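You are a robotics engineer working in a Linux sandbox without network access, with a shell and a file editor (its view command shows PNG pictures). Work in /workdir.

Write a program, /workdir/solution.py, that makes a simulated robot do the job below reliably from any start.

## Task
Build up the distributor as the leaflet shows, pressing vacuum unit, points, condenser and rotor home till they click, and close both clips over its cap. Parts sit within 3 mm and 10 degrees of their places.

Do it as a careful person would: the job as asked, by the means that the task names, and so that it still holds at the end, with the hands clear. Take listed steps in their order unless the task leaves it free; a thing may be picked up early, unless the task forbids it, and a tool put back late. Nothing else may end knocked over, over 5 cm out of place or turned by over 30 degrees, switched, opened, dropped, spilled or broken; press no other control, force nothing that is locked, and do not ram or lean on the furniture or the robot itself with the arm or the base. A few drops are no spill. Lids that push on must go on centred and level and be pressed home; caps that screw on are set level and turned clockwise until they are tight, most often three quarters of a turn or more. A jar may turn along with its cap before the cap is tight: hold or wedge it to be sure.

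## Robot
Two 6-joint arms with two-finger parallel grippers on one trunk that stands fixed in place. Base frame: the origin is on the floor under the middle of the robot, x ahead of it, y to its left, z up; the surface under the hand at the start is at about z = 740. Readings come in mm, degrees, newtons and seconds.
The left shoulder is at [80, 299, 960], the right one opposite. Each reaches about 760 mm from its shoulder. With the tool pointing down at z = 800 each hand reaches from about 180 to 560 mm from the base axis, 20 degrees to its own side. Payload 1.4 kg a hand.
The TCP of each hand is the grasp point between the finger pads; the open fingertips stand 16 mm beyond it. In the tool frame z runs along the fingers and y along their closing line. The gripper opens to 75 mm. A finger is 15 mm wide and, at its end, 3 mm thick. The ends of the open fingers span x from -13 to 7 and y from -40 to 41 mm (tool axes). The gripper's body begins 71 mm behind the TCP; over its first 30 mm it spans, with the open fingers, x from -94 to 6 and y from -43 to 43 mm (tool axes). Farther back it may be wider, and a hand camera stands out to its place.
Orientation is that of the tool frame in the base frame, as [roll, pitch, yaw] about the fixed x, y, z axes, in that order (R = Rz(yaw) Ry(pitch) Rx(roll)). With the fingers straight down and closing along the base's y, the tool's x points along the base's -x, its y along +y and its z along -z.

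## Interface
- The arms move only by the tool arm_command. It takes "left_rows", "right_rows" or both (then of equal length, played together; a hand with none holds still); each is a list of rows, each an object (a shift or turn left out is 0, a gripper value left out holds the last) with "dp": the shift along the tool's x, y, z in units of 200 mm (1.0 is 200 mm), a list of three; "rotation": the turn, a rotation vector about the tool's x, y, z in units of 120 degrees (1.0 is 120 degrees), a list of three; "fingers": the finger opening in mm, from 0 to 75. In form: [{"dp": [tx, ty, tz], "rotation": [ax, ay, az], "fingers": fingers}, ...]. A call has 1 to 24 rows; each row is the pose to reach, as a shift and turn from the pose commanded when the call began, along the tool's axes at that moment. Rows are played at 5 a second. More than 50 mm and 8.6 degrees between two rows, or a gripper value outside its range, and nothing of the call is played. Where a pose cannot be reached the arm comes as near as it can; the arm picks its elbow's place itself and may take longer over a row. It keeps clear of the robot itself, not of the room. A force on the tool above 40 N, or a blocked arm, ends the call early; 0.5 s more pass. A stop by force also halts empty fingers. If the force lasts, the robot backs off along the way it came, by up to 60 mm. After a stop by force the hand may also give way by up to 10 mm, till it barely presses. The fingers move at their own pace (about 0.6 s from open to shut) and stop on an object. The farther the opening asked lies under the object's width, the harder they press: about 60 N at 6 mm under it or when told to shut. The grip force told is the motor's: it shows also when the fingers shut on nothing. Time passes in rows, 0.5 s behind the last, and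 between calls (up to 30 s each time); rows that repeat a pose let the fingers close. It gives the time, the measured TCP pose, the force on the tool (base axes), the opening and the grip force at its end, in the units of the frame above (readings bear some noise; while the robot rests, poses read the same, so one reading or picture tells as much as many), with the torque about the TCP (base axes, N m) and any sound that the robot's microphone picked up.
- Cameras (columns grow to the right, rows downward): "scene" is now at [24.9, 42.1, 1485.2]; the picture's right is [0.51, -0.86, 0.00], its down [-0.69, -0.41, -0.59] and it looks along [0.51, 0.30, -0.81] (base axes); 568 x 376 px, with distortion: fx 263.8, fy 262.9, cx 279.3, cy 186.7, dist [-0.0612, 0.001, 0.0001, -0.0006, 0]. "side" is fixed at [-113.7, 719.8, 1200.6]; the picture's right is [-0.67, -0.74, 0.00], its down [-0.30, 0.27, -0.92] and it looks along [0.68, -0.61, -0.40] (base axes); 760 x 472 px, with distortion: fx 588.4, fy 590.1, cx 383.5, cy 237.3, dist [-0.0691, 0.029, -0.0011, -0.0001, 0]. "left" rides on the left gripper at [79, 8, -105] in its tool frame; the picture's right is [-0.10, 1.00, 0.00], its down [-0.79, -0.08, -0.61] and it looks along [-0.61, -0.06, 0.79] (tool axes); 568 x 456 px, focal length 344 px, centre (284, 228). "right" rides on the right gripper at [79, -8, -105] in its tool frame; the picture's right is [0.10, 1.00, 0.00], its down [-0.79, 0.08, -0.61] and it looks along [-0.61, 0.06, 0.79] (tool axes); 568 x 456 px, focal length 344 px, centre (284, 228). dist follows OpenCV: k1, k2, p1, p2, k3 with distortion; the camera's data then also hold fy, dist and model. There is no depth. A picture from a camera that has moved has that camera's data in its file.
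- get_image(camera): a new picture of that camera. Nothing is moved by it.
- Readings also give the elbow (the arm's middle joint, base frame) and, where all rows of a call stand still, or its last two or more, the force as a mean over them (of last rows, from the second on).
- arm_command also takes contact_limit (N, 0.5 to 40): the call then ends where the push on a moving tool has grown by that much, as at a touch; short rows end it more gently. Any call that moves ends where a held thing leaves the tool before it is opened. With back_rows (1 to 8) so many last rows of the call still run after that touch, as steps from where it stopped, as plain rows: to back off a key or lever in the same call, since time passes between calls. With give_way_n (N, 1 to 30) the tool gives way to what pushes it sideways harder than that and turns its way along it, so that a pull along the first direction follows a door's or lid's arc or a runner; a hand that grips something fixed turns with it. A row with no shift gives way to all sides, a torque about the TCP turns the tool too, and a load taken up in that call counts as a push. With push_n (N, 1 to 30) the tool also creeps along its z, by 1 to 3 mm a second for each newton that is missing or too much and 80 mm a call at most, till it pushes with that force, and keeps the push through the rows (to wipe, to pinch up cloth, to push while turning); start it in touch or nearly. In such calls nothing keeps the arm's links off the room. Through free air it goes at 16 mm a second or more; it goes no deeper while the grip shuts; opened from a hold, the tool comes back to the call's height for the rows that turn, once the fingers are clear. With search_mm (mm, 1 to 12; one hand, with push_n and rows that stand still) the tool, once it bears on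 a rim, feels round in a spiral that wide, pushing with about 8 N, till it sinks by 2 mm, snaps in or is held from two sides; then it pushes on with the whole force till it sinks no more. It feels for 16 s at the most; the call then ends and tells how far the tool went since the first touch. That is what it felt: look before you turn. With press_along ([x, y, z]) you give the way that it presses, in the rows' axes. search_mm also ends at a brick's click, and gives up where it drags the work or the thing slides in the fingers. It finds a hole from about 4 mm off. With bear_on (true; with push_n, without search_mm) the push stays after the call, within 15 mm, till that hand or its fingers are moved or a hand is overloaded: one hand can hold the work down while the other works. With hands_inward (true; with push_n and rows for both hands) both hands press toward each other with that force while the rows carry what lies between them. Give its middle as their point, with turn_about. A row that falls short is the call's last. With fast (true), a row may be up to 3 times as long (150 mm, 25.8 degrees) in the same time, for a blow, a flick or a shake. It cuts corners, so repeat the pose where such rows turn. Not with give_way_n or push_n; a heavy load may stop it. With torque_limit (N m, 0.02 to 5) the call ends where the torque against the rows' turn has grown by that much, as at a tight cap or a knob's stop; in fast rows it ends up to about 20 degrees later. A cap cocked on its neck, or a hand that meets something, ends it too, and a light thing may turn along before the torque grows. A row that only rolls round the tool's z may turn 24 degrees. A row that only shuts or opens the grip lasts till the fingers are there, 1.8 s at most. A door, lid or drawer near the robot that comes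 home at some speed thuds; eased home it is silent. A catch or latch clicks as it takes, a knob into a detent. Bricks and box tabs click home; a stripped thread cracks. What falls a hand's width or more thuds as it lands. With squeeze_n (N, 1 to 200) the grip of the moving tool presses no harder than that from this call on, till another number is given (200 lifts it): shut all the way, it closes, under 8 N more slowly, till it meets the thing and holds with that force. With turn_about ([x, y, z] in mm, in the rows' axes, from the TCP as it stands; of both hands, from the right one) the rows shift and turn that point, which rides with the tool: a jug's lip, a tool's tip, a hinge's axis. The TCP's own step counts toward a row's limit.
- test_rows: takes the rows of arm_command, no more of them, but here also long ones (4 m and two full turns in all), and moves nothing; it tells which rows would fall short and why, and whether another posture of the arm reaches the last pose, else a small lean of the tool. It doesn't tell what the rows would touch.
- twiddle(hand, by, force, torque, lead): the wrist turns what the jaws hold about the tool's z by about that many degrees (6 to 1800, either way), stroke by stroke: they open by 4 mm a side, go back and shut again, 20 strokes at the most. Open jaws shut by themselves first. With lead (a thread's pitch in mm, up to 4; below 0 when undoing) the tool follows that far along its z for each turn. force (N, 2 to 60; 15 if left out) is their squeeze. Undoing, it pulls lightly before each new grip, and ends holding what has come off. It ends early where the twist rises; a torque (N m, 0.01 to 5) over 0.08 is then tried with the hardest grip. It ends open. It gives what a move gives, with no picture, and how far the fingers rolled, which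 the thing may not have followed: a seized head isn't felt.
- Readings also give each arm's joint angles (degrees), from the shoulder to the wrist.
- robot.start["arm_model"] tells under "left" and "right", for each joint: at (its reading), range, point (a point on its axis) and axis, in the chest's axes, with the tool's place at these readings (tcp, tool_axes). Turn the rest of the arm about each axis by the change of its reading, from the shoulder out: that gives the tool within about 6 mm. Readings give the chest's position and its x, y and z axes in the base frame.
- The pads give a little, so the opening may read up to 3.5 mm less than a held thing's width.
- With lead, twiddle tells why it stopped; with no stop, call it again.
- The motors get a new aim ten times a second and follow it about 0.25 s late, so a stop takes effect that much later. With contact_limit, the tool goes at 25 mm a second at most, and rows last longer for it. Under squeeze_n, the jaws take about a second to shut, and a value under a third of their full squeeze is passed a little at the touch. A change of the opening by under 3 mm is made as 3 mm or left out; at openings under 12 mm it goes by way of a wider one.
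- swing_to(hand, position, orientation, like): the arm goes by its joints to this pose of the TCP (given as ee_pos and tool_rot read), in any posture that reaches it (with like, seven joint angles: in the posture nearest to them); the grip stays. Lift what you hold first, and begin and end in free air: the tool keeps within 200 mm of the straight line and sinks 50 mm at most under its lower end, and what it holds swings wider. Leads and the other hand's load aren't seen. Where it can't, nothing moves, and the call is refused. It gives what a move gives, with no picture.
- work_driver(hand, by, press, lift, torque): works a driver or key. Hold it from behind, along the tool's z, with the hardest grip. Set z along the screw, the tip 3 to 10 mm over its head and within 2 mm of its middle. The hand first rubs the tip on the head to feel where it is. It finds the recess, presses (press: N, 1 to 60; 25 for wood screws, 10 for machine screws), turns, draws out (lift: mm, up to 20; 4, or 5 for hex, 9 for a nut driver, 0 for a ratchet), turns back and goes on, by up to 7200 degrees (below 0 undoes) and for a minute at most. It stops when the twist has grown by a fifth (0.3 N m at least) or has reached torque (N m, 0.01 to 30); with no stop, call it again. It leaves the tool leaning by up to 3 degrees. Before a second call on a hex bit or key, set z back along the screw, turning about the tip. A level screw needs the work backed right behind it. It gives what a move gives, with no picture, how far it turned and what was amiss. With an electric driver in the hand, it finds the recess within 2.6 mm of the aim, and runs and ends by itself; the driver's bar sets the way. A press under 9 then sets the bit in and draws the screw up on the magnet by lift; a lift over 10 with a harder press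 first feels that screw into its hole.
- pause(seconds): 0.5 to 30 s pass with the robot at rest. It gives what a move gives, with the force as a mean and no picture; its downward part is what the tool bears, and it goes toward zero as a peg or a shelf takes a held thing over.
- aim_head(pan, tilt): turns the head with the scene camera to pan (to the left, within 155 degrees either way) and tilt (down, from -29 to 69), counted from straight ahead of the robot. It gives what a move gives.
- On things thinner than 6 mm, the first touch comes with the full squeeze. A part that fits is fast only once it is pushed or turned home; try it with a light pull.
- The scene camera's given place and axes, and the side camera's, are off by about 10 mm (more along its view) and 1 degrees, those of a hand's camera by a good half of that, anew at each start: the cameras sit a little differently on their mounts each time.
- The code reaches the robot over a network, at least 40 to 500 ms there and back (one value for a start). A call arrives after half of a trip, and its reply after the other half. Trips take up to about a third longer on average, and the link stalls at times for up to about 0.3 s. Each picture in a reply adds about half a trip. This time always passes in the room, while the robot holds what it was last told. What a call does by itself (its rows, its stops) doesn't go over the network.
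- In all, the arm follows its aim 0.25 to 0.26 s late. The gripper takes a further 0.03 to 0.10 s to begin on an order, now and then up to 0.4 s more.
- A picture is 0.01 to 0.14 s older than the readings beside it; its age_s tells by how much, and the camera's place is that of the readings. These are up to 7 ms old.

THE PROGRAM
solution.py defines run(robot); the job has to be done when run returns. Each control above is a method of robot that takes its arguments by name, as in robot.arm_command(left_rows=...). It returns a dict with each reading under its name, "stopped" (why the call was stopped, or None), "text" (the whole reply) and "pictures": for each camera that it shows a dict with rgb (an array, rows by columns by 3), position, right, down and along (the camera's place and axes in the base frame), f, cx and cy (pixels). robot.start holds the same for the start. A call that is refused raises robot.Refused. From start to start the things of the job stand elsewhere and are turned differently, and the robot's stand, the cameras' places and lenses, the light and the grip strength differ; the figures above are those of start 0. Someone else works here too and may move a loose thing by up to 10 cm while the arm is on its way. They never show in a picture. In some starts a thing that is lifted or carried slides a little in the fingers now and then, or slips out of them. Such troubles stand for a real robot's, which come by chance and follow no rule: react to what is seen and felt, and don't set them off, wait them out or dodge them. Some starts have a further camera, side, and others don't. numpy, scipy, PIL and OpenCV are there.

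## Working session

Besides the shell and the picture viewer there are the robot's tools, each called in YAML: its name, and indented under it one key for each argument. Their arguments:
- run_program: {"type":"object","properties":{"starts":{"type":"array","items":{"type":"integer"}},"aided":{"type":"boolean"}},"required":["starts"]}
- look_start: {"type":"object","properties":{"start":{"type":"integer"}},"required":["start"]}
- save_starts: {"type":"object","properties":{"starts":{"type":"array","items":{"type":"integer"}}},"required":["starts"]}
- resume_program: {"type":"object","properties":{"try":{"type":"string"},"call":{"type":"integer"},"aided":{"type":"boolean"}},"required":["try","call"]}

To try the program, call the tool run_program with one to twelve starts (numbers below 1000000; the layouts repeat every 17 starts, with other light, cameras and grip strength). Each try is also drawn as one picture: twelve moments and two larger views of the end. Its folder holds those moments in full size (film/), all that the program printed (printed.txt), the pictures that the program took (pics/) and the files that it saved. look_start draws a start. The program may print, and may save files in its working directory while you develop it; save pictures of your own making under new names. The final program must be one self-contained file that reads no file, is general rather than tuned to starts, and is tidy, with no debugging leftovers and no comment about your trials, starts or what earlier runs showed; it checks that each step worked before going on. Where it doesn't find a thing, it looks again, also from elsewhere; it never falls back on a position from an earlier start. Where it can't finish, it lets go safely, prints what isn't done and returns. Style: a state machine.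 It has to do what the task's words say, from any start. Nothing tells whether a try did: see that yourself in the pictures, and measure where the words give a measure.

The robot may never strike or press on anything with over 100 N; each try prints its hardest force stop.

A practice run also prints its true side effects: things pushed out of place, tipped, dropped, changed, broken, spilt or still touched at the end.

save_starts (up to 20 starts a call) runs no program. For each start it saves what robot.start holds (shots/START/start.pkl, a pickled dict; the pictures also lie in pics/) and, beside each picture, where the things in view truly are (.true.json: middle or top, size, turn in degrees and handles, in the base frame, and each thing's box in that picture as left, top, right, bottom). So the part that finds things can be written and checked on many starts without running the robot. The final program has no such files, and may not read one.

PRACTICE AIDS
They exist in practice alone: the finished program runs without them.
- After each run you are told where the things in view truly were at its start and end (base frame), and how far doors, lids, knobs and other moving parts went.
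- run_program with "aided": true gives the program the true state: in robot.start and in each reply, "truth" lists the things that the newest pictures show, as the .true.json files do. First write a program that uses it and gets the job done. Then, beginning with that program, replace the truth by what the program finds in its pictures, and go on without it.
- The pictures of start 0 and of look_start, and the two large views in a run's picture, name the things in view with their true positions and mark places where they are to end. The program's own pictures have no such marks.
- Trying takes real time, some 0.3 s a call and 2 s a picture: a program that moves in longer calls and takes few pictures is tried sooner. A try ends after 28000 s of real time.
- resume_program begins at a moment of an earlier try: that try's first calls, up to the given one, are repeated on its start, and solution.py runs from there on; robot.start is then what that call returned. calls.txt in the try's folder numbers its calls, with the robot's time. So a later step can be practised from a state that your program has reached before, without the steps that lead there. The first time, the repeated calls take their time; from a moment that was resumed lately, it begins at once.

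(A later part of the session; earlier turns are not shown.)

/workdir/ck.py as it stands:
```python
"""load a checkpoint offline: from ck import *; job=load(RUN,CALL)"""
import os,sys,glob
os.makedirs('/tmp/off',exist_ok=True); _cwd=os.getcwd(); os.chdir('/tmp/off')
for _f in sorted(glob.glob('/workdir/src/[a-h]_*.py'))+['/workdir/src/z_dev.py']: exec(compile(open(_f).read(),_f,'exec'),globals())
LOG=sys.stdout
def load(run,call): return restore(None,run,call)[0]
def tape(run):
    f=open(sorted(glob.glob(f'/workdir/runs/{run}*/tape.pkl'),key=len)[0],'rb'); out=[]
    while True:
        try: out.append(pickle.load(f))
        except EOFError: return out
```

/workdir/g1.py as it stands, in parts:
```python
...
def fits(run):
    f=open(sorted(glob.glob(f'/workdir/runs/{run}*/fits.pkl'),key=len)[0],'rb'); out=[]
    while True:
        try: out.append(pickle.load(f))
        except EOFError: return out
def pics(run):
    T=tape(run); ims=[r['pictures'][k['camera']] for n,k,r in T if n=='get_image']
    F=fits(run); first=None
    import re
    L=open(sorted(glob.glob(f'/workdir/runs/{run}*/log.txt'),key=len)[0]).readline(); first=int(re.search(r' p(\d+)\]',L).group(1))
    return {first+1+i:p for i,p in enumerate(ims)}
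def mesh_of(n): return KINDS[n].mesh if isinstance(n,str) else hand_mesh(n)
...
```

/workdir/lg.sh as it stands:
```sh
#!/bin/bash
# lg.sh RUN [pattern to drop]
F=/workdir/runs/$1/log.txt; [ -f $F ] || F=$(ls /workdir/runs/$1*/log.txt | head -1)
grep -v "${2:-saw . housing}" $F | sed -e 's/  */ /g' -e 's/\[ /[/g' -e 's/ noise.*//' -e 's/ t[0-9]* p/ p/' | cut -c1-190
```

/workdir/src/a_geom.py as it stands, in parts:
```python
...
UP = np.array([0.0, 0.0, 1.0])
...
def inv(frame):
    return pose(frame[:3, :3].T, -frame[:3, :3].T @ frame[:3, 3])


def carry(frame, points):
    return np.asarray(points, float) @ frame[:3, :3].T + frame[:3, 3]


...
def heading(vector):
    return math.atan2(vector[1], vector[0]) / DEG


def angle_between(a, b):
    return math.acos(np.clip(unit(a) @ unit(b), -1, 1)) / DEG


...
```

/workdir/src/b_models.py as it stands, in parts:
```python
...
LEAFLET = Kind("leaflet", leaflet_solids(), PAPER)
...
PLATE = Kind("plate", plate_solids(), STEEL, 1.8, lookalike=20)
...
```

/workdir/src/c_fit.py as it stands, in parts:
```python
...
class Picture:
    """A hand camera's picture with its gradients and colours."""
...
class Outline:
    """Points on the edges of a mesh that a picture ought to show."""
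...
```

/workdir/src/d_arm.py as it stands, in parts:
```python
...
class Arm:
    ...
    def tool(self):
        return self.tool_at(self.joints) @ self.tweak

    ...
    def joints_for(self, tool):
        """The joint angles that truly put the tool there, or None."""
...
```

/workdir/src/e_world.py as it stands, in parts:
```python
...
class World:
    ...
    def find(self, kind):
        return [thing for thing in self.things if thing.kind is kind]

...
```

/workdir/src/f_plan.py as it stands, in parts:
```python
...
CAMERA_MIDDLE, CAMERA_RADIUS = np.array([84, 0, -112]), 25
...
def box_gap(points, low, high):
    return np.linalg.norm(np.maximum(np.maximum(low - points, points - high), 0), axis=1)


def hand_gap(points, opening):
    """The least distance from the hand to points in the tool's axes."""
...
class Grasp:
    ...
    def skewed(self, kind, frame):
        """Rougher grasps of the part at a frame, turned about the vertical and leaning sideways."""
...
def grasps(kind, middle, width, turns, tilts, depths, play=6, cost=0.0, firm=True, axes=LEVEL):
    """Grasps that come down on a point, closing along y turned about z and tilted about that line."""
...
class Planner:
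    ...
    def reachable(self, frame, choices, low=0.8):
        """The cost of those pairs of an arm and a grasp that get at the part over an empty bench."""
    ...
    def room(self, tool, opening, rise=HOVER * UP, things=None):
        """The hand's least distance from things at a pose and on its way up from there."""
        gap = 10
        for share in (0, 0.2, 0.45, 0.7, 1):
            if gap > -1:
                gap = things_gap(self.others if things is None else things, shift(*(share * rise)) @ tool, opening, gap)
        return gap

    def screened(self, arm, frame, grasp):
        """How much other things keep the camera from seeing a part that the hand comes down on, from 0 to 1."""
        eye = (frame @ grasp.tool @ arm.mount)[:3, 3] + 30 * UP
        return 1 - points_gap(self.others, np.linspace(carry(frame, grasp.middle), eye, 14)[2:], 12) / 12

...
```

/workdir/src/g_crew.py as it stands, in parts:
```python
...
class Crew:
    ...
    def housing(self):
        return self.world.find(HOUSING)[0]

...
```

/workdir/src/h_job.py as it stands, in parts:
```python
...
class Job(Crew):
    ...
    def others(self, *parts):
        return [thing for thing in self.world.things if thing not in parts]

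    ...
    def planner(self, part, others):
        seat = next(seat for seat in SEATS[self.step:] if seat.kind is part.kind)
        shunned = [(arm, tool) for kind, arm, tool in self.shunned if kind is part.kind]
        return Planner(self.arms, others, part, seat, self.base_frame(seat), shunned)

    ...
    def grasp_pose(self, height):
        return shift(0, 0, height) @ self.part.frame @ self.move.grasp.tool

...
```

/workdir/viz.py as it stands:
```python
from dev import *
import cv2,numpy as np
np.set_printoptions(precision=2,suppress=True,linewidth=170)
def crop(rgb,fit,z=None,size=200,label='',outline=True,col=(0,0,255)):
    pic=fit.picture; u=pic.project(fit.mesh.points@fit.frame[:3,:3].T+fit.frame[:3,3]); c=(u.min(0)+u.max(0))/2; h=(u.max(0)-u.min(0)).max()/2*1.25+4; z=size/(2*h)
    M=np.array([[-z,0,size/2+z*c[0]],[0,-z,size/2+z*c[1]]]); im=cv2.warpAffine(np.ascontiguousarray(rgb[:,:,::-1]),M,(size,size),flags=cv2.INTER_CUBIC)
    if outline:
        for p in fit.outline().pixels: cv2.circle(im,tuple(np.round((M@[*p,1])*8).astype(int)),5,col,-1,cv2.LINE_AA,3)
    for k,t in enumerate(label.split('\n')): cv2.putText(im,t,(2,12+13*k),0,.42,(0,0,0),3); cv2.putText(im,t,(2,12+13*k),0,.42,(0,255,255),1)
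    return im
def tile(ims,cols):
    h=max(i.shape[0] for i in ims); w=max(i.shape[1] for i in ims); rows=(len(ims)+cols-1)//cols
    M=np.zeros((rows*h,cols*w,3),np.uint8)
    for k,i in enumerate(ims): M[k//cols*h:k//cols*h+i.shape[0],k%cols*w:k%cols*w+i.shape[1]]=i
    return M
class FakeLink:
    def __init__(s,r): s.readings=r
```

run_program:
  starts: [3,9,11,12]
  aided: true

```text
start 3: the program ran to its end; ended at 1331 s after 554 calls; force stops 0; side effects: none; picture: runs/040_start3/film.png
truly, at the start (base frame, mm): breaker plate middle [328.0, -244.0, 749.0], turned 73.0 degrees; distributor shaft middle [381.0, -463.0, 762.0], turned -88.0 degrees; advance weight middle [552.0, -394.0, 744.0], turned -153.0 degrees; advance weight middle [418.0, -291.0, 744.0], turned 76.0 degrees; distributor cap middle [221.0, -477.0, 790.0], turned -105.0 degrees; vacuum unit middle [496.0, -79.0, 763.0], turned -117.0 degrees; breaker points middle [724.0, -183.0, 747.0], turned -75.0 degrees; condenser middle [694.0, -261.0, 748.0], turned -20.0 degrees; rotor middle [276.0, -608.0, 749.0], turned -27.0 degrees; right spring clip middle [429.0, -367.0, 812.0], turned to 75.0 degrees (shut 0.0, open 75.0); left spring clip middle [544.0, -252.0, 812.0], turned to 75.0 degrees (shut 0.0, open 75.0); distributor leaflet middle [641.0, -517.0, 873.0], turned -135.0 degrees
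truly, at the end (base frame, mm): breaker plate middle [484.0, -307.0, 823.0], turned -136.0 degrees; distributor shaft middle [487.0, -310.0, 821.0], turned 44.0 degrees; advance weight middle [484.0, -327.0, 850.0], turned -136.0 degrees; advance weight middle [488.0, -293.0, 851.0], turned 45.0 degrees; distributor cap middle [487.0, -310.0, 868.0], turned -135.0 degrees; vacuum unit middle [443.0, -266.0, 794.0], turned -135.0 degrees; breaker points middle [505.0, -291.0, 826.0], turned -137.0 degrees; condenser middle [468.0, -328.0, 826.0], turned -136.0 degrees; rotor middle [480.0, -316.0, 867.0], turned -136.0 degrees; right spring clip middle [447.0, -350.0, 832.0], turned to 0.0 degrees (shut 0.0, open 75.0); left spring clip middle [526.0, -270.0, 832.0], turned to 0.0 degrees (shut 0.0, open 75.0)
truly, parts that move: right spring clip turns from 0 (shut) to 75 (open) degrees: 75 at the start, -0 to 75 on the way, 0 at the end; left spring clip turns from 0 (shut) to 75 (open) degrees: 75 at the start, -0 to 75 on the way, 0 at the end; green gift box inner wall turns from 90 (shut) to 0 (open) degrees: -0 at the start, -0 to -0 on the way, -0 at the end
The distributor is built up and both clips are closed.
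step 10 calls 554 pics 133 cpu 221

start 9: the program ran to its end; ended at 306 s after 88 calls; force stops 0; side effects: none; picture: runs/040_start9/film.png
truly, at the start (base frame, mm): breaker plate middle [618.0, 75.0, 749.0], turned -171.0 degrees; distributor shaft middle [496.0, 262.0, 787.0], turned 164.0 degrees; advance weight middle [290.0, 121.0, 744.0], turned -87.0 degrees; advance weight middle [338.0, -113.0, 744.0], turned -5.0 degrees; distributor cap middle [377.0, 27.0, 790.0], turned -80.0 degrees; vacuum unit middle [326.0, 190.0, 763.0], turned -101.0 degrees; breaker points middle [644.0, 190.0, 747.0], turned 119.0 degrees; condenser middle [412.0, 211.0, 748.0], turned 140.0 degrees; rotor middle [511.0, -217.0, 749.0], turned -53.0 degrees; left spring clip middle [513.0, 207.0, 812.0], turned to 75.0 degrees (shut 0.0, open 75.0); right spring clip middle [513.0, 44.0, 812.0], turned to 75.0 degrees (shut 0.0, open 75.0); brass thrust washer middle [398.0, -485.0, 744.0], turned -90.0 degrees
truly, at the end (base frame, mm): breaker plate middle [618.0, 75.0, 749.0], turned -171.0 degrees; distributor shaft middle [496.0, 262.0, 787.0], turned 164.0 degrees; advance weight middle [290.0, 121.0, 744.0], turned -87.0 degrees; advance weight middle [338.0, -113.0, 744.0], turned -5.0 degrees; distributor cap middle [377.0, 27.0, 790.0], turned -80.0 degrees; vacuum unit middle [451.0, 125.0, 794.0], turned -90.0 degrees; breaker points middle [644.0, 190.0, 747.0], turned 119.0 degrees; condenser middle [412.0, 211.0, 748.0], turned 140.0 degrees; rotor middle [511.0, -217.0, 749.0], turned -53.0 degrees; brass thrust washer middle [398.0, -485.0, 744.0], turned -90.0 degrees; zinc anode middle [398.0, -560.0, 747.0], turned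 -90.0 degrees; new propeller middle [523.0, -550.0, 757.0], turned -90.0 degrees; left spring clip middle [513.0, 207.0, 812.0], turned to 75.0 degrees (shut 0.0, open 75.0)
truly, parts that move: left spring clip turns from 0 (shut) to 75 (open) degrees: 75 at the start, 75 to 75 on the way, 75 at the end; right spring clip turns from 0 (shut) to 75 (open) degrees: 75 at the start, 75 to 75 on the way, 75 at the end; green gift box inner wall turns from 90 (shut) to 0 (open) degrees: -0 at the start, -0 to -0 on the way, -0 at the end
Setback: the left arm cannot reach a pose
Setback: the left arm cannot reach a pose
Setback: no way was found to seat the plate
Setback: no way was found to seat the plate
Setback: no way was found to seat the plate
Setback: no way was found to seat the plate
Setback: no way was found to seat the plate
Setback: no way was found to seat the plate
Setback: no way was found to seat the plate
Not done: plate, points, condenser, shaft, weight, weight, rotor, cap, clip, clip
step 1 calls 88 pics 24 cpu 83

start 11: the program ran to its end; ended at 1123 s after 468 calls; force stops 0; side effects: none; picture: runs/040_start11/film.png
truly, at the start (base frame, mm): breaker plate middle [397.0, 152.0, 749.0], turned 83.0 degrees; distributor shaft middle [570.0, 137.0, 780.0], turned -180.0 degrees; advance weight middle [484.0, 26.0, 744.0], turned -133.0 degrees; advance weight middle [341.0, -31.0, 744.0], turned -91.0 degrees; distributor cap middle [538.0, -102.0, 790.0], turned -77.0 degrees; vacuum unit middle [401.0, 251.0, 763.0], turned -114.0 degrees; breaker points middle [515.0, 494.0, 747.0], turned -66.0 degrees; condenser middle [440.0, 357.0, 748.0], turned -89.0 degrees; rotor middle [363.0, 52.0, 749.0], turned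 -9.0 degrees; left spring clip middle [513.0, 306.0, 812.0], turned to 75.0 degrees (shut 0.0, open 75.0); right spring clip middle [513.0, 144.0, 812.0], turned to 75.0 degrees (shut 0.0, open 75.0)
truly, at the end (base frame, mm): breaker plate middle [509.0, 225.0, 823.0], turned -90.0 degrees; distributor shaft middle [513.0, 225.0, 821.0], turned -88.0 degrees; advance weight middle [525.0, 212.0, 850.0], turned -89.0 degrees; advance weight middle [501.0, 238.0, 850.0], turned 92.0 degrees; distributor cap middle [512.0, 225.0, 868.0], turned 91.0 degrees; vacuum unit middle [451.0, 225.0, 794.0], turned -90.0 degrees; breaker points middle [513.0, 251.0, 826.0], turned -91.0 degrees; condenser middle [513.0, 199.0, 826.0], turned -91.0 degrees; rotor middle [513.0, 216.0, 867.0], turned -87.0 degrees; zinc anode middle [398.0, -460.0, 747.0], turned -90.0 degrees; brass thrust washer middle [398.0, -385.0, 744.0], turned -90.0 degrees; left spring clip middle [513.0, 281.0, 832.0], turned to -0.0 degrees (shut 0.0, open 75.0); new propeller middle [523.0, -450.0, 757.0], turned -90.0 degrees; right spring clip middle [513.0, 169.0, 832.0], turned to -0.0 degrees (shut 0.0, open 75.0)
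truly, parts that move: left spring clip turns from 0 (shut) to 75 (open) degrees: 75 at the start, -0 to 75 on the way, -0 at the end; right spring clip turns from 0 (shut) to 75 (open) degrees: 75 at the start, -0 to 75 on the way, -0 at the end; green gift box inner wall turns from 90 (shut) to 0 (open) degrees: -0 at the start, -0 to -0 on the way, -0 at the end
Setback: the cap is not seen in the fingers
The distributor is built up and both clips are closed.
step 10 calls 468 pics 98 cpu 82

start 12: the program ran to its end; ended at 1073 s after 480 calls; force stops 0; side effects: none; picture: runs/040_start12/film.png
truly, at the start (base frame, mm): breaker plate middle [269.0, 271.0, 749.0], turned -72.0 degrees; distributor shaft middle [279.0, 2.0, 762.0], turned 102.0 degrees; advance weight middle [287.0, -241.0, 744.0], turned 92.0 degrees; advance weight middle [305.0, -155.0, 744.0], turned 91.0 degrees; distributor cap middle [474.0, -292.0, 790.0], turned 168.0 degrees; vacuum unit middle [304.0, 149.0, 763.0], turned -118.0 degrees; breaker points middle [545.0, -34.0, 747.0], turned -167.0 degrees; condenser middle [554.0, 244.0, 748.0], turned 167.0 degrees; rotor middle [499.0, -50.0, 749.0], turned 125.0 degrees; right spring clip middle [413.0, -106.0, 812.0], turned to 75.0 degrees (shut 0.0, open 75.0); left spring clip middle [413.0, 56.0, 812.0], turned to 75.0 degrees (shut 0.0, open 75.0); distributor leaflet middle [672.0, -15.0, 873.0], turned -90.0 degrees
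truly, at the end (base frame, mm): breaker plate middle [409.0, -25.0, 823.0], turned -88.0 degrees; distributor shaft middle [413.0, -25.0, 821.0], turned 92.0 degrees; advance weight middle [425.0, -38.0, 850.0], turned -88.0 degrees; advance weight middle [402.0, -12.0, 851.0], turned 91.0 degrees; distributor cap middle [412.0, -25.0, 868.0], turned 90.0 degrees; vacuum unit middle [351.0, -25.0, 794.0], turned -90.0 degrees; breaker points middle [412.0, 1.0, 826.0], turned -89.0 degrees; condenser middle [414.0, -51.0, 826.0], turned 92.0 degrees; rotor middle [413.0, -34.0, 867.0], turned -89.0 degrees; jerky middle [308.0, 530.0, 750.0], turned 0.0 degrees; brass thrust washer middle [298.0, -635.0, 744.0], turned -90.0 degrees; smoked cheese middle [463.0, 530.0, 751.0], turned 0.0 degrees; green gift box inner wall middle [373.0, 644.0, 741.0], turned to -0.0 degrees (shut 90.0, open 0.0); green gift box left front ear middle [260.0, 704.0, 741.0], turned to -0.0 degrees (shut 90.0, open 0.0); green gift box wall top middle [373.0, 673.0, 741.0], turned to -0.0 degrees (shut 90.0, open 0.0); zinc anode middle [298.0, -710.0, 747.0], turned -90.0 degrees
truly, parts that move: right spring clip turns from 0 (shut) to 75 (open) degrees: 75 at the start, -0 to 75 on the way, 0 at the end; left spring clip turns from 0 (shut) to 75 (open) degrees: 75 at the start, -0 to 75 on the way, 0 at the end; green gift box inner wall turns from 90 (shut) to 0 (open) degrees: -0 at the start, -0 to -0 on the way, -0 at the end; green gift box left front ear turns from 90 (shut) to 0 (open) degrees: -0 at the start, -0 to -0 on the way, -0 at the end; green gift box wall top turns from 90 (shut) to 0 (open) degrees: -0 at the start, -0 to -0 on the way, -0 at the end; green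 gift box front wall turns from 90 (shut) to 0 (open) degrees: -0 at the start, -0 to -0 on the way, -0 at the end
The distributor is built up and both clips are closed.
step 10 calls 480 pics 100 cpu 82
```

```bash
cd /workdir; ./lg.sh 040_start9 | grep -n -A60 "STATE release" | cut -c1-170 | head -90; echo; ./lg.sh 040_start11 | grep -B12 -A25 SETBACK
```

```text
52:[59 p16] STATE release 
53-[60 p16] push 0 miss [0.5 0.3 0.6] F [-0.6 0.5 1.7] clicks 1
54-[62 p16] glide [6. -1.6 1.1] lag [0.3 -0.7 -0.7 2.1 -0.5 -0.2]
55-[63 p16] STATE check 
56-[63 p16] STATE choose 
57-[63 p16] STATE approach plate left tilt -28/28 w23.2 cost 22.2 final False firm False shoved False from [621.27 73.17 748.97] to [351.85 269.49 740.05]
58-[68 p17] saw l plate 0.58 0.74 1.00 at [624.07 75.11 748.97] miss [-0.03 -0.02 -0.73 -0.15 0.22 -0. ]
59-[68 p17] STATE grip 
60-[68 p17] SETBACK grip the left arm cannot reach a pose
61-[68 p17] STATE recover 
62-[69 p17] SETBACK recover the left arm cannot reach a pose
63-[69 p17] STATE recover 
64-[70 p17] STATE choose 
65-[70 p17] SETBACK choose no way was found to seat the plate
66-[70 p17] STATE recover 
67-[70 p17] STATE choose 
68-[70 p17] STATE seek 
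69-[72 p18] saw l cap 0.51 0.60 0.65 at [381.1 26.11 789.9 ] miss [-0.76 0.51 0.71 0.08 0.01 -0.43]
70-[72 p18] saw l plate 0.61 0.78 1.00 at [621.91 74.34 748.97] miss [-0.01 -0. -0.37 -0. 0.08 0. ]
71-[72 p18] STATE choose 
72-[72 p18] SETBACK choose no way was found to seat the plate
73-[72 p18] STATE recover 
74-[72 p18] STATE choose 
75-[72 p18] STATE seek 
76-[75 p19] saw r plate 0.52 0.88 0.99 at [620.8 71.63 748.96] miss [0.01 -0.03 -0.79 -0.22 -0.05 0. ]
77-[75 p19] STATE choose 
78-[75 p19] SETBACK choose no way was found to seat the plate
79-[75 p19] STATE recover 
80-[75 p19] STATE choose 
81-[75 p19] STATE seek 
82-[77 p20] saw r plate 0.55 0.85 1.00 at [621.98 71.72 748.96] miss [0.02 -0.01 -0.58 -0.04 -0.16 -0. ]
83-[77 p20] STATE choose 
84-[77 p20] SETBACK choose no way was found to seat the plate
85-[77 p20] STATE recover 
86-[77 p20] STATE choose 
87-[77 p20] STATE seek 
88-[80 p21] saw l cap 0.52 0.53 0.55 at [381.04 25.96 789.98] miss [-0.08 -0.28 0.33 -0.07 0.02 0.16]
89-[80 p21] saw l plate 0.59 0.73 1.00 at [621.71 73.93 748.95] miss [-0.01 0. -0.49 0.01 0.08 -0. ]
90-[80 p21] STATE choose 
91-[80 p21] SETBACK choose no way was found to seat the plate
92-[80 p21] STATE recover 
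93-[80 p21] STATE choose 
94-[80 p21] STATE seek 
95-[82 p22] saw l cap 0.53 0.63 0.65 at [380.98 25.85 789.99] miss [-0.25 0.04 0.19 0.06 -0. -0.11]
96-[82 p22] saw l plate 0.61 0.79 1.00 at [621.77 74.03 748.97] miss [-0.01 -0. -0.26 -0. 0.04 0. ]
97-[82 p22] STATE choose 
98-[82 p22] SETBACK choose no way was found to seat the plate
99-[82 p22] STATE recover 
100-[82 p22] STATE choose 
101-[82 p22] STATE seek 
102-[85 p23] saw r plate 0.53 0.87 0.99 at [620.92 71.78 748.96] miss [0.01 -0.03 -0.67 -0.17 -0.06 -0. ]
103-[85 p23] STATE choose 
104-[85 p23] SETBACK choose no way was found to seat the plate
105-[85 p23] STATE recover 
106-[85 p23] STATE choose 
107-[85 p23] STATE seek 
108-[87 p24] saw r plate 0.55 0.86 1.00 at [622.03 71.81 748.96] miss [0.02 -0.01 -0.57 -0.05 -0.16 0. ]
109-[87 p24] STATE choose 
110-[87 p24] STATE give_up 

[379 p83] STATE approach cap right tilt 20/20 w17.2 cost 1.4 final False firm True shoved False from [545.97 -103.17 789.88] to [351.78 -6.15 739.97]
[382 p84] saw r cap 0.51 0.83 0.61 at [546.27 -104.32 789.84] miss [0.25 0.07 -0.13 0.08 -0.29 -0. ]
[382 p84] STATE grip 
[383 p84] glide [-0. 2.4 0.2] lag [-0.6 -0. 1.8 -1.3 0.2 -0.3]
[384 p85] saw r cap 0.50 0.80 0.75 at [546.13 -104.42 789.85] miss [0.6 0.2 -0.02 0.08 -0.24 -0.02]
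[385 p85] glide [1. 2.8 6.2] lag [-0.7 -0.8 1.8 -1.5 -0.1 -0.7]
[386 p85] glide [0.8 -0.7 1.1] lag [-0.6 0.6 0.6 -0.4 0.3 -0.4]
[387 p85] glide [-1. 3.2 -0.5] lag [-0.1 0.5 0.6 -0.4 0.2 -0.5]
[388 p85] glide [-0.2 2.5 0.8] lag [-0.7 -0.9 1.2 -0.8 -0.1 -0.2]
[389 p85] glide [1.6 0.7 2.3] lag [-0.6 -0.9 1.4 -0.8 0.4 0.2]
[391 p85] glide [0.9 0.6 -0.5] lag [-0.5 -1.3 0.8 -0.4 0.3 -0.2]
[393 p86] held cap 0.16 0.65 0.56 vs prior [3.61 -1.22 9.63 4.64 13.5 12.65] open 16.9
[393 p86] SETBACK grip the cap is not seen in the fingers
[393 p86] STATE recover 
[394 p86] STATE convey 
[394 p86] STATE set_down cap right tilt 20/20 w17.2 cost 1.0 final False firm True shoved False from [546.13 -104.42 789.85] to [351.78 -6.15 739.97]
[396 p87] held cap 0.18 0.39 0.52 vs prior [5.82 0.01 5.45 2.01 16.58 -0.86] open 16.9
[397 p87] glide [2.4 2.6 10.3] lag [-0.5 1. 2.1 -2.1 0.6 -0.1]
[398 p87] glide [2.9 3. 15. ] lag [-0.4 2. 2.5 -2.7 0.8 0.1]
[400 p87] glide [1.5 0.4 -1.1] lag [-0.3 -1.1 0.1 0.2 0.5 0. ]
[400 p87] STATE choose 
[400 p87] STATE orient 
[402 p88] saw r cap 0.52 0.72 1.00 at [354.63 -4.48 789.95] miss [-0.15 -0.1 1.44 -0.11 0.18 0. ]
[402 p88] STATE choose 
[402 p88] STATE approach cap left tilt 0/0 w17.2 cost 0.5 final True firm True shoved False from [354.63 -4.48 789.95] to [521.33 224.18 817.99]
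[406 p89] saw l cap 0.55 0.76 0.99 at [353.86 -8.04 790.22] miss [0.34 -0.43 1.89 -0.49 -0.39 -0. ]
[406 p89] STATE grip 
[407 p89] glide [0.3 -0.4 1.4] lag [-0.4 0.5 0.8 -0.8 -0.4 -0.3]
[408 p90] saw l cap 0.53 0.75 0.95 at [353.58 -8.53 790.5 ] miss [0.91 -0.39 2.1 -0.31 -0.39 -0.03]
[409 p90] glide [0.2 0.5 -1.4] lag [-0.3 0.4 0.6 -0.5 -0.2 -0.3]
[410 p90] glide [1. -0.5 1. ] lag [0.3 0.4 0.8 -0.5 0.3 0.1]
[411 p90] glide [1. -0.6 0.3] lag [0.3 0.3 0.7 -0.5 0.3 0.4]
[412 p90] glide [1. -0.6 -0.6] lag [0.3 -1. 0.5 -0.1 0.2 0.1]
[413 p90] glide [-1. 1.1 -0.2] lag [0.2 -0.7 0.1 0.1 0. -0.3]
[415 p90] glide [-0.9 0.7 -2.5] lag [0.2 -1.4 0.1 -0.3 0.1 -0.1]
[417 p91] held cap 0.53 0.80 0.90 vs prior [-0.34 0.04 -1.07 0.2 0.14 -0.12] open 16.9
[417 p91] STATE convey 
[417 p91] STATE line_up cap left tilt 0/0 w17.2 cost 0.5 final True firm True shoved False from [353.58 -8.53 790.5 ] to [521.33 224.17 817.98]
```

View /workdir/runs/040_start9/film.png

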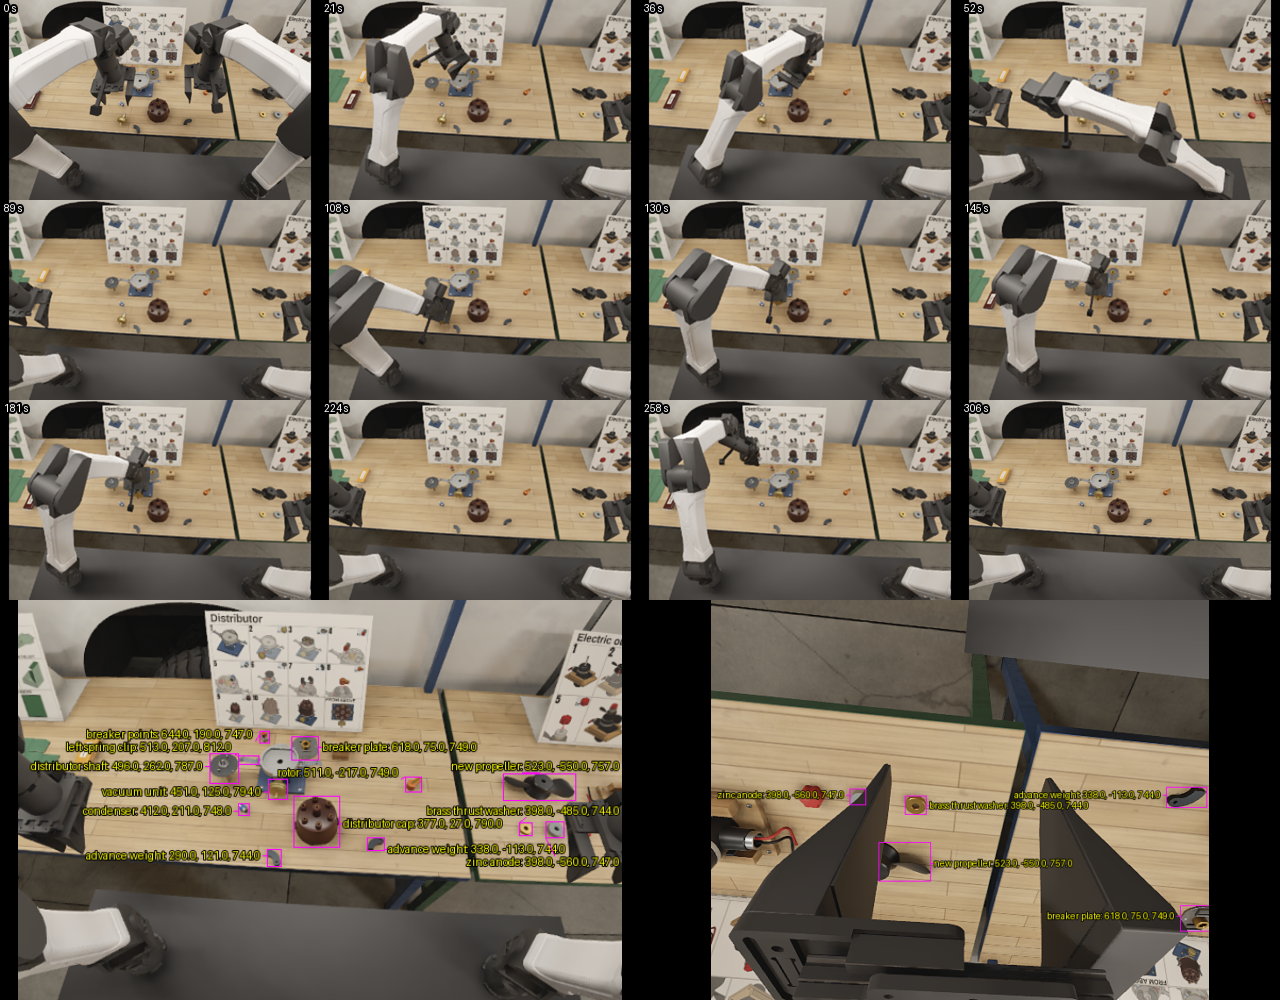

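```bash
cd /workdir && ls runs/040_start9/ck | sort -n | tr '\n' ' '; cat > t43.py <<'E'
from ck import *
job=load('040_start9',70); 
job=load('040_start9',69)
plate=job.world.find(PLATE)[0]; print(plate.middle, heading(plate.frame[:,0]), job.world.find(LEAFLET)[0].frame[:3,3], job.housing.frame[:3,3])
P=job.planner(plate,job.others(plate))
G=grasps(PLATE,(0,0,13),23.2,range(0,360,15),range(-60,61,6),(9,11,13),play=4)
print(len(G))
def desc(g,F):
    T=F@g.tool; return f"dir{heading(T[:,2]):.0f} tilt{angle_between(T[:3,2],-UP):.0f} lean{T[2,1]:.2f} turn{heading(g.tool[:,1]):.0f}"
for name,ch in (('square',[(a,g) for a in job.arms for g in G]),('skewed',[(a,s) for a in job.arms for g in G for s in g.skewed(PLATE,plate.frame)])):
    c=P.reachable(plate.frame,ch); print(name,len(ch),len(c))
    res=[(P.room(plate.frame@g.tool,g.opening),P.room(plate.frame@g.tool,g.opening,0*UP),cost,a,g) for (a,g),cost in c.items()]
    for r,r0,cost,a,g in sorted(res,key=lambda x:x[2]+(10-x[0])**2/12)[:12]: print(' ',a.name,f'room {r:.1f} {r0:.1f} cost {cost:.1f}',desc(g,plate.frame),a.joints_for(plate.frame@g.tool).round(), round(P.screened(a,plate.frame,g),1))
E
python3 t43.py
```

```text
0.pkl 26.pkl 29.pkl 40.pkl 44.pkl 53.pkl 59.pkl 63.pkl 68.pkl 69.pkl 70.pkl 72.pkl 75.pkl 77.pkl 80.pkl 82.pkl 85.pkl 87.pkl [624.07  75.11 748.97] -80.99543166157152 [695.16  67.67 739.67] [517.36 123.32 740.  ]
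386
square 772 34
  right room -7.9 -7.9 cost 3.1 dir39 tilt48 lean0.00 turn-150 [32. 76. 43. 12. 83. -5.] 0.0
  right room -8.3 -8.3 cost 2.9 dir39 tilt48 lean0.00 turn-150 [32. 77. 42. 12. 83. -5.] 0.0
  left room -17.7 -17.7 cost 2.1 dir9 tilt36 lean0.00 turn180 [ 26.  70.  48.  32. 109.  29.] 0.8
  left room -18.8 -18.8 cost 2.1 dir-21 tilt30 lean0.00 turn150 [22. 73. 40. 37. 90.  0.] 0.9
  left room -18.9 -18.9 cost 1.9 dir9 tilt36 lean0.00 turn180 [ 26.  71.  47.  32. 109.  29.] 0.9
  left room -20.5 -20.5 cost 1.9 dir-21 tilt30 lean0.00 turn150 [22. 74. 39. 38. 90.  0.] 1.0
  left room -20.7 -20.7 cost 4.1 dir24 tilt36 lean0.00 turn-165 [ 27.  79.  28.  48. 117.  44.] 0.5
  left room -22.1 -22.1 cost 2.0 dir9 tilt42 lean0.00 turn180 [ 27.  66.  61.  18. 113.  28.] 0.6
  left room -22.6 -22.6 cost 3.9 dir24 tilt36 lean0.00 turn-165 [ 27.  80.  27.  48. 117.  44.] 0.6
  left room -23.2 -23.2 cost 1.7 dir9 tilt42 lean0.00 turn180 [ 27.  66.  60.  18. 113.  27.] 0.5
  left room -24.6 -24.6 cost 1.7 dir-21 tilt42 lean0.00 turn150 [22. 62. 69.  7. 90.  0.] 0.9
  left room -24.7 -24.7 cost 2.5 dir9 tilt48 lean0.00 turn180 [ 28.  63.  70.   6. 116.  26.] 0.0
skewed 5694 378
  right room 2.9 2.9 cost 6.4 dir51 tilt50 lean0.24 turn-150 [29. 80. 36. 16. 70.  3.] 0.0
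  right room 2.9 2.9 cost 6.5 dir51 tilt50 lean0.24 turn-150 [28. 80. 37. 15. 70.  3.] 0.0
  left room 1.5 1.5 cost 7.8 dir-4 tilt29 lean0.47 turn90 [ 29.  74.  42.  39. 101. -57.] 0.0
  right room -0.7 -0.7 cost 4.8 dir45 tilt48 lean0.12 turn-150 [30. 78. 41. 13. 76. -1.] 0.0
  left room 0.0 0.0 cost 6.1 dir-5 tilt22 lean-0.36 turn-120 [20. 72. 43. 45. 95. 88.] 0.0
  left room 0.0 0.0 cost 6.1 dir-37 tilt22 lean0.36 turn60 [ 25.  72.  42.  45.  85. -87.] 0.0
  left room 0.0 0.0 cost 6.1 dir-21 tilt21 lean-0.36 turn-120 [18. 73. 41. 45. 89. 86.] 0.0
  left room 0.0 0.0 cost 6.2 dir-5 tilt24 lean-0.36 turn-135 [20. 72. 43. 42. 96. 74.] 0.0
  left room 0.0 0.0 cost 6.2 dir-21 tilt21 lean0.36 turn60 [ 27.  74.  40.  46.  92. -85.] 0.0
  left room 0.0 0.0 cost 6.3 dir-37 tilt22 lean-0.36 turn-120 [16. 76. 37. 48. 82. 84.] 0.0
  left room 0.0 0.0 cost 6.5 dir-20 tilt24 lean-0.36 turn-150 [18. 76. 35. 46. 89. 59.] 0.0
  right room -1.2 -1.2 cost 4.5 dir45 tilt48 lean0.12 turn-150 [30. 78. 39. 14. 76. -1.] 0.0
```

```bash
cd /workdir && cat > t43.py <<'E'
from ck import *
job=load('040_start9',68)
m=job.move; T=m.part.frame@m.grasp.tool
print('failed', m.arm.name, m.arm.joints_for(T), m.arm.joints_for(job.grasp_pose(0)), m.arm.joints_for(job.grasp_pose(18)), T[:3,2],T[2,1])
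job=load('040_start9',69)
plate=job.world.find(PLATE)[0]
P=job.planner(plate,job.others(plate))
def parts(tool,opening):
    out={}
    for t in P.others:
        pts=carry(inv(tool)@t.frame,t.kind.cloud)
        g=hand_gap(pts,opening)
        if g<10:
            body = box_gap(pts, (-94, -50, -105), (12, 50, -66)).min(); motor=(box_gap(pts, (-44, 0, -170), (-44, 0, -105)) - 38).min(); cam=(box_gap(pts, (0, -8, CAMERA_MIDDLE[2]), CAMERA_MIDDLE + (0, 8, 0)) - CAMERA_RADIUS).min()
            out[t.kind.name]=np.round([g,body,motor,cam],1)
    return out
G=grasps(PLATE,(0,0,13),23.2,range(0,360,15),range(-54,55,6),(9,11,13),play=4)
def desc(g,F):
    T=F@g.tool; return f"dir{heading(T[:,2]):.0f} tilt{angle_between(T[:3,2],-UP):.0f} lean{T[2,1]:.2f} turn{heading(g.tool[:,1]):.0f}"
ch=[(a,g) for a in job.arms for g in G]+[(a,s) for a in job.arms for g in G for s in g.skewed(PLATE,plate.frame)]
c=P.reachable(plate.frame,ch)
res=[(P.room(plate.frame@g.tool,g.opening),cost,a,g) for (a,g),cost in c.items()]
for r,cost,a,g in sorted(res,key=lambda x:x[1]+(10-x[0])**2/12)[:14]: print(' ',a.name,f'room {r:.1f} cost {cost:.1f}',desc(g,plate.frame),a.joints_for(plate.frame@g.tool).round(), parts(plate.frame@g.tool,g.opening))
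E
python3 t43.py
```

```text
failed left [ 30.49  82.5   24.85  50.85 106.57 -55.55] None None [ 0.46  0.07 -0.88] 0.469037815607722
  right room 2.9 cost 6.4 dir51 tilt50 lean0.24 turn-150 [29. 80. 36. 16. 70.  3.] {'clip': array([ 5.7, 15.1, 49.9,  5.7]), 'block': array([ 2.9,  3.6, 45. , 14.7])}
  right room 2.9 cost 6.5 dir51 tilt50 lean0.24 turn-150 [28. 80. 37. 15. 70.  3.] {'clip': array([ 6.2, 15.1, 50. ,  6.2]), 'block': array([ 2.9,  5. , 46.2, 16.3])}
  left room 1.5 cost 7.8 dir-4 tilt29 lean0.47 turn90 [ 29.  74.  42.  39. 101. -57.] {'housing': array([ 1.5,  1.5, 35.5,  2.7])}
  right room -0.7 cost 4.8 dir45 tilt48 lean0.12 turn-150 [30. 78. 41. 13. 76. -1.] {'clip': array([-0.7, 10.3, 42. , -0.7]), 'block': array([ 8.6, 12. , 51. , 21. ])}
  left room 0.0 cost 6.1 dir-5 tilt22 lean-0.36 turn-120 [20. 72. 43. 45. 95. 88.] {'housing': array([ 0. ,  0. , 15.4, 23.8])}
  left room 0.0 cost 6.1 dir-37 tilt22 lean0.36 turn60 [ 25.  72.  42.  45.  85. -87.] {'housing': array([ 0. ,  0. , 21.4, 21.4]), 'clip': array([ 2.1,  2.1, 31.5, 63.6])}
  left room 0.0 cost 6.1 dir-21 tilt21 lean-0.36 turn-120 [18. 73. 41. 45. 89. 86.] {'housing': array([ 0. ,  0. , 15.7, 22.8])}
  left room 0.0 cost 6.2 dir-5 tilt24 lean-0.36 turn-135 [20. 72. 43. 42. 96. 74.] {'housing': array([ 0. ,  0. , 19.9, 19.5]), 'clip': array([ 8.5, 35.2, 71.9,  8.5])}
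  left room 0.0 cost 6.2 dir-21 tilt21 lean0.36 turn60 [ 27.  74.  40.  46.  92. -85.] {'housing': array([ 0. ,  0. , 24.8, 22.4]), 'clip': array([ 1. ,  1. , 24.3, 57. ])}
  left room 0.0 cost 6.3 dir-37 tilt22 lean-0.36 turn-120 [16. 76. 37. 48. 82. 84.] {'housing': array([ 0. ,  0. , 16.4, 21.8])}
  left room 0.0 cost 6.5 dir-20 tilt24 lean-0.36 turn-150 [18. 76. 35. 46. 89. 59.] {'housing': array([ 0. ,  0. , 27.1,  9.7]), 'clip': array([ 0.7, 54.4, 82.2,  0.7])}
  right room -1.2 cost 4.5 dir45 tilt48 lean0.12 turn-150 [30. 78. 39. 14. 76. -1.] {'clip': array([-1.2, 10.3, 42. , -1.2]), 'block': array([ 8.3, 10.6, 50.1, 19.3])}
  left room 0.0 cost 6.7 dir-20 tilt22 lean-0.36 turn-135 [18. 76. 35. 48. 89. 73.] {'housing': array([ 0. ,  0. , 23.3, 20.5])}
  left room 0.0 cost 6.7 dir-5 tilt22 lean0.36 turn60 [ 29.  77.  35.  49.  98. -83.] {'housing': array([ 0. ,  0. , 29.4, 23.3]), 'clip': array([ 1. ,  1. , 18.8, 50.9])}
```

```bash
cd /workdir && cat > g2.py <<'E'
# g2.py RUN [pic nos] : whole pictures with the recorded fits
from g1 import *
run=sys.argv[1]; nos=eval(sys.argv[2]); P=pics(run); F=fits(run); out=[]
for n in nos:
    pic=Picture(P[n]); im=np.ascontiguousarray(P[n]['rgb'][:,:,::-1]).copy()
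    for d in F:
        if d['pic']==n and len(sys.argv)<4:
            for p in Outline(pic,mesh_of(d['kind']),d['frame'],[(mesh_of(k),f) for k,f in d['others']],4).pixels: cv2.circle(im,tuple(np.round(p*8).astype(int)),6,(0,0,255) if d['label']=='not' else (0,255,0),-1,cv2.LINE_AA,3)
    cv2.putText(im,f"p{n}",(2,14),0,.5,(0,255,255),1); out.append(im)
cv2.imwrite('v/a.png',tile(out,3 if len(out)!=4 else 2))
E
python3 g2.py 040_start11 "[85,86,87]"; python3 - <<'E'
from ck import *
T=tape('040_start11')
for i in range(384,401):
    n,k,r=T[i]
    if 'truth' in r:
        tr=r['truth']; tr=tr.get('things',[]) if isinstance(tr,dict) else tr
        print(i,n,r.get('right_ee_pos'),r.get('right_opening'),r.get('right_finger_force'),[(t['centre'],t['yaw'],t['tilt']) for t in tr if 'cap' in t['name']])
E
```

```text
384 get_image None None None [([538.0, -102.0, 790.0], -77.0, 0)]
385 arm_command [540.5, -104.1, 839.1] 27.4 0.0 [([538.0, -102.0, 790.0], -77.0, 0)]
386 arm_command [540.3, -107.6, 829.0] 27.4 0.0 [([538.0, -102.0, 790.0], -77.0, 0)]
387 arm_command [537.8, -102.1, 827.4] 27.4 0.0 [([538.0, -102.0, 790.0], -77.0, 0)]
388 arm_command [539.3, -104.4, 828.7] 27.4 0.1 [([538.0, -102.0, 790.0], -77.0, 0)]
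389 arm_command [541.2, -106.2, 830.1] 27.4 0.0 [([538.0, -102.0, 790.0], -77.0, 0)]
390 arm_command [541.1, -106.2, 828.8] 16.9 50.0 [([538.0, -101.0, 790.0], -77.0, 0)]
391 arm_command [541.9, -105.6, 840.3] 16.9 50.7 [([538.0, -101.0, 801.0], -77.0, 0)]
392 arm_command [543.2, -105.7, 868.6] 16.9 49.5 [([537.0, -101.0, 814.0], -78.0, 1)]
393 get_image None None None [([537.0, -101.0, 814.0], -78.0, 1)]
394 arm_command [543.4, -105.7, 868.8] 16.9 50.1 [([538.0, -101.0, 815.0], -78.0, 1)]
395 arm_command [343.0, -5.1, 857.4] 16.9 50.3 [([344.0, -4.0, 802.0], 12.0, 1)]
396 get_image None None None [([344.0, -4.0, 802.0], 12.0, 1)]
397 arm_command [346.9, -7.7, 844.5] 16.9 49.9 [([346.0, -5.0, 790.0], 12.0, 0)]
398 arm_command [347.4, -7.2, 844.1] 16.9 49.8 [([346.0, -5.0, 790.0], 12.0, 0)]
399 arm_command [347.4, -7.8, 833.2] 27.0 0.1 [([346.0, -5.0, 790.0], 12.0, 0)]
400 arm_command [348.9, -7.4, 850.2] 27.0 0.0 [([346.0, -5.0, 790.0], 12.0, 0)]
```

View /workdir/v/a.png

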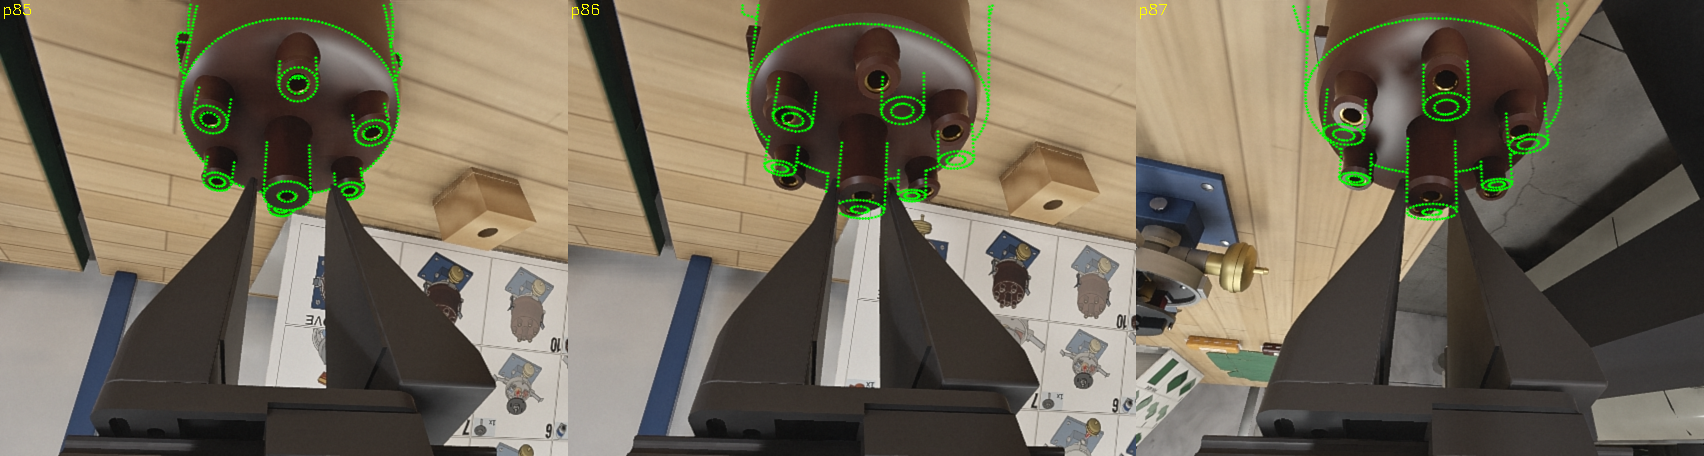

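```bash
cd /workdir && cat runs/040_*/log.txt runs/037_*/log.txt | grep " held " | sed -e 's/vacuum unit/vacuum/' | awk '{k=$5; s=$6+0.5*$7; print k,s}' | python3 -c "
import sys,collections,numpy as np
d=collections.defaultdict(list)
for l in sys.stdin: k,s=l.split(); d[k].append(float(s))
for k,v in d.items(): print(k,len(v),np.percentile(v,[0,5,25,50,75,100]).round(2))"
for s in 3 11 12; do echo == $s; grep -h "STATE\|SETBACK\|NOT SEEN\|TEXT" runs/040_start$s/log.txt | sed -e 's/.*STATE //' -e 's/^\[[^]]*\] *//' | awk '{ if ($1=="approach") printf "\n%s %s %s %s:", $2,$3,$4,$5; else if ($1=="TEXT") printf "%s%s ", $2,$3; else if ($1=="NOT") printf "NOT(%s) ", $3; else printf "%s ", $1}'; echo; done
```

```text
vacuum 45 [0.66 0.68 0.73 0.76 0.78 0.84]
plate 51 [0.44 0.61 0.76 0.83 0.88 0.96]
points 69 [0.28 0.48 0.65 0.7  0.79 0.96]
condenser 56 [0.5  0.58 0.66 0.78 0.85 0.98]
shaft 61 [0.55 0.6  0.78 0.87 0.91 1.  ]
weight 49 [0.58 0.74 0.82 0.86 0.98 1.1 ]
rotor 23 [0.67 0.68 0.81 0.86 0.97 1.04]
cap 82 [0.38 0.79 0.86 0.9  0.91 0.96]
stopped 1 [0. 0. 0. 0. 0. 0.]
grip 1 [0. 0. 0. 0. 0. 0.]
== 3
start choose 
vacuum unit right tilt:grip convey line_up insert press Nonesnap release check choose 
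plate right tilt -10/-10:grip convey line_up insert bed_in release check choose 
points right tilt 45/45:choose 
points right tilt 45/45:grip convey set_down choose 
points right tilt -36/30:choose 
points right tilt 36/-30:choose 
points right tilt 27/-39:grip convey set_down choose 
points right tilt 0/0:grip convey line_up insert press Nonesnap release check choose 
condenser right tilt 45/45:grip convey set_down choose 
condenser right tilt 0/0:grip convey line_up insert press Nonesnap release check choose 
shaft right tilt -20/-20:grip convey set_down choose 
shaft right tilt -45/20:choose 
shaft right tilt -45/20:grip convey line_up insert bed_in release check choose 
shaft right tilt 0/0:grip convey line_up insert bed_in release check choose 
weight right tilt 41/41:NOT(shaft) grip convey set_down choose 
weight right tilt 0/0:grip convey line_up insert bed_in release check choose seek choose 
weight right tilt 10/10:grip convey line_up insert bed_in release check NOT(plate) choose 
rotor right tilt -10/-10:grip convey set_down choose 
rotor right tilt 0/0:choose 
rotor right tilt 0/0:grip convey line_up insert press Nonesnap release check choose orient choose 
cap right tilt 0/0:grip convey line_up insert bed_in release check choose close_clip Noneclick choose close_clip Noneclick choose finish 
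== 11
start choose 
vacuum unit left tilt:grip convey line_up insert press stoppedin release check choose 
plate left tilt 0/0:grip convey line_up insert bed_in release check choose 
points left tilt 27/-39:grip convey set_down choose 
points left tilt 0/0:grip convey line_up insert press Nonesnap release check choose 
condenser left tilt 0/0:grip convey line_up insert press Nonesnap release check choose 
shaft left tilt 26/-8:choose 
shaft left tilt 25/-5:grip convey set_down choose 
shaft left tilt -45/20:grip convey line_up insert bed_in release check choose 
shaft left tilt 9/10:grip convey line_up insert bed_in release check choose 
weight left tilt 10/10:grip convey line_up insert bed_in release check choose 
weight left tilt 20/20:grip convey line_up insert bed_in release check choose 
rotor left tilt 0/0:grip convey line_up insert press Nonesnap release check choose orient choose 
cap right tilt 20/20:grip SETBACK recover convey set_down choose orient choose 
cap left tilt 0/0:grip convey line_up insert bed_in release check choose close_clip Noneclick choose close_clip Noneclick choose finish 
== 12
start choose 
shaft left tilt 16/15:grip convey set_down choose 
vacuum unit left tilt:grip convey set_down choose 
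vacuum unit left tilt:grip convey line_up insert press Nonesnap release check choose 
plate left tilt 10/10:grip convey line_up insert bed_in release check choose 
points left tilt 36/36:grip convey set_down choose 
points left tilt 27/-39:grip convey set_down choose 
points right tilt 9/9:grip convey line_up insert press Nonesnap release check choose 
condenser left tilt 18/18:grip convey line_up insert press Nonesnap release check choose 
shaft right tilt 35/-30:grip convey line_up insert bed_in release check choose 
shaft right tilt 0/0:grip convey line_up insert bed_in release check choose 
weight right tilt 10/10:grip convey line_up insert bed_in release check choose 
weight right tilt 0/0:grip convey line_up insert bed_in release check choose 
rotor right tilt 0/0:grip convey line_up insert press Nonesnap release check choose orient choose 
cap right tilt 0/0:grip convey line_up insert bed_in release check choose close_clip Noneclick choose close_clip Noneclick choose finish 
```

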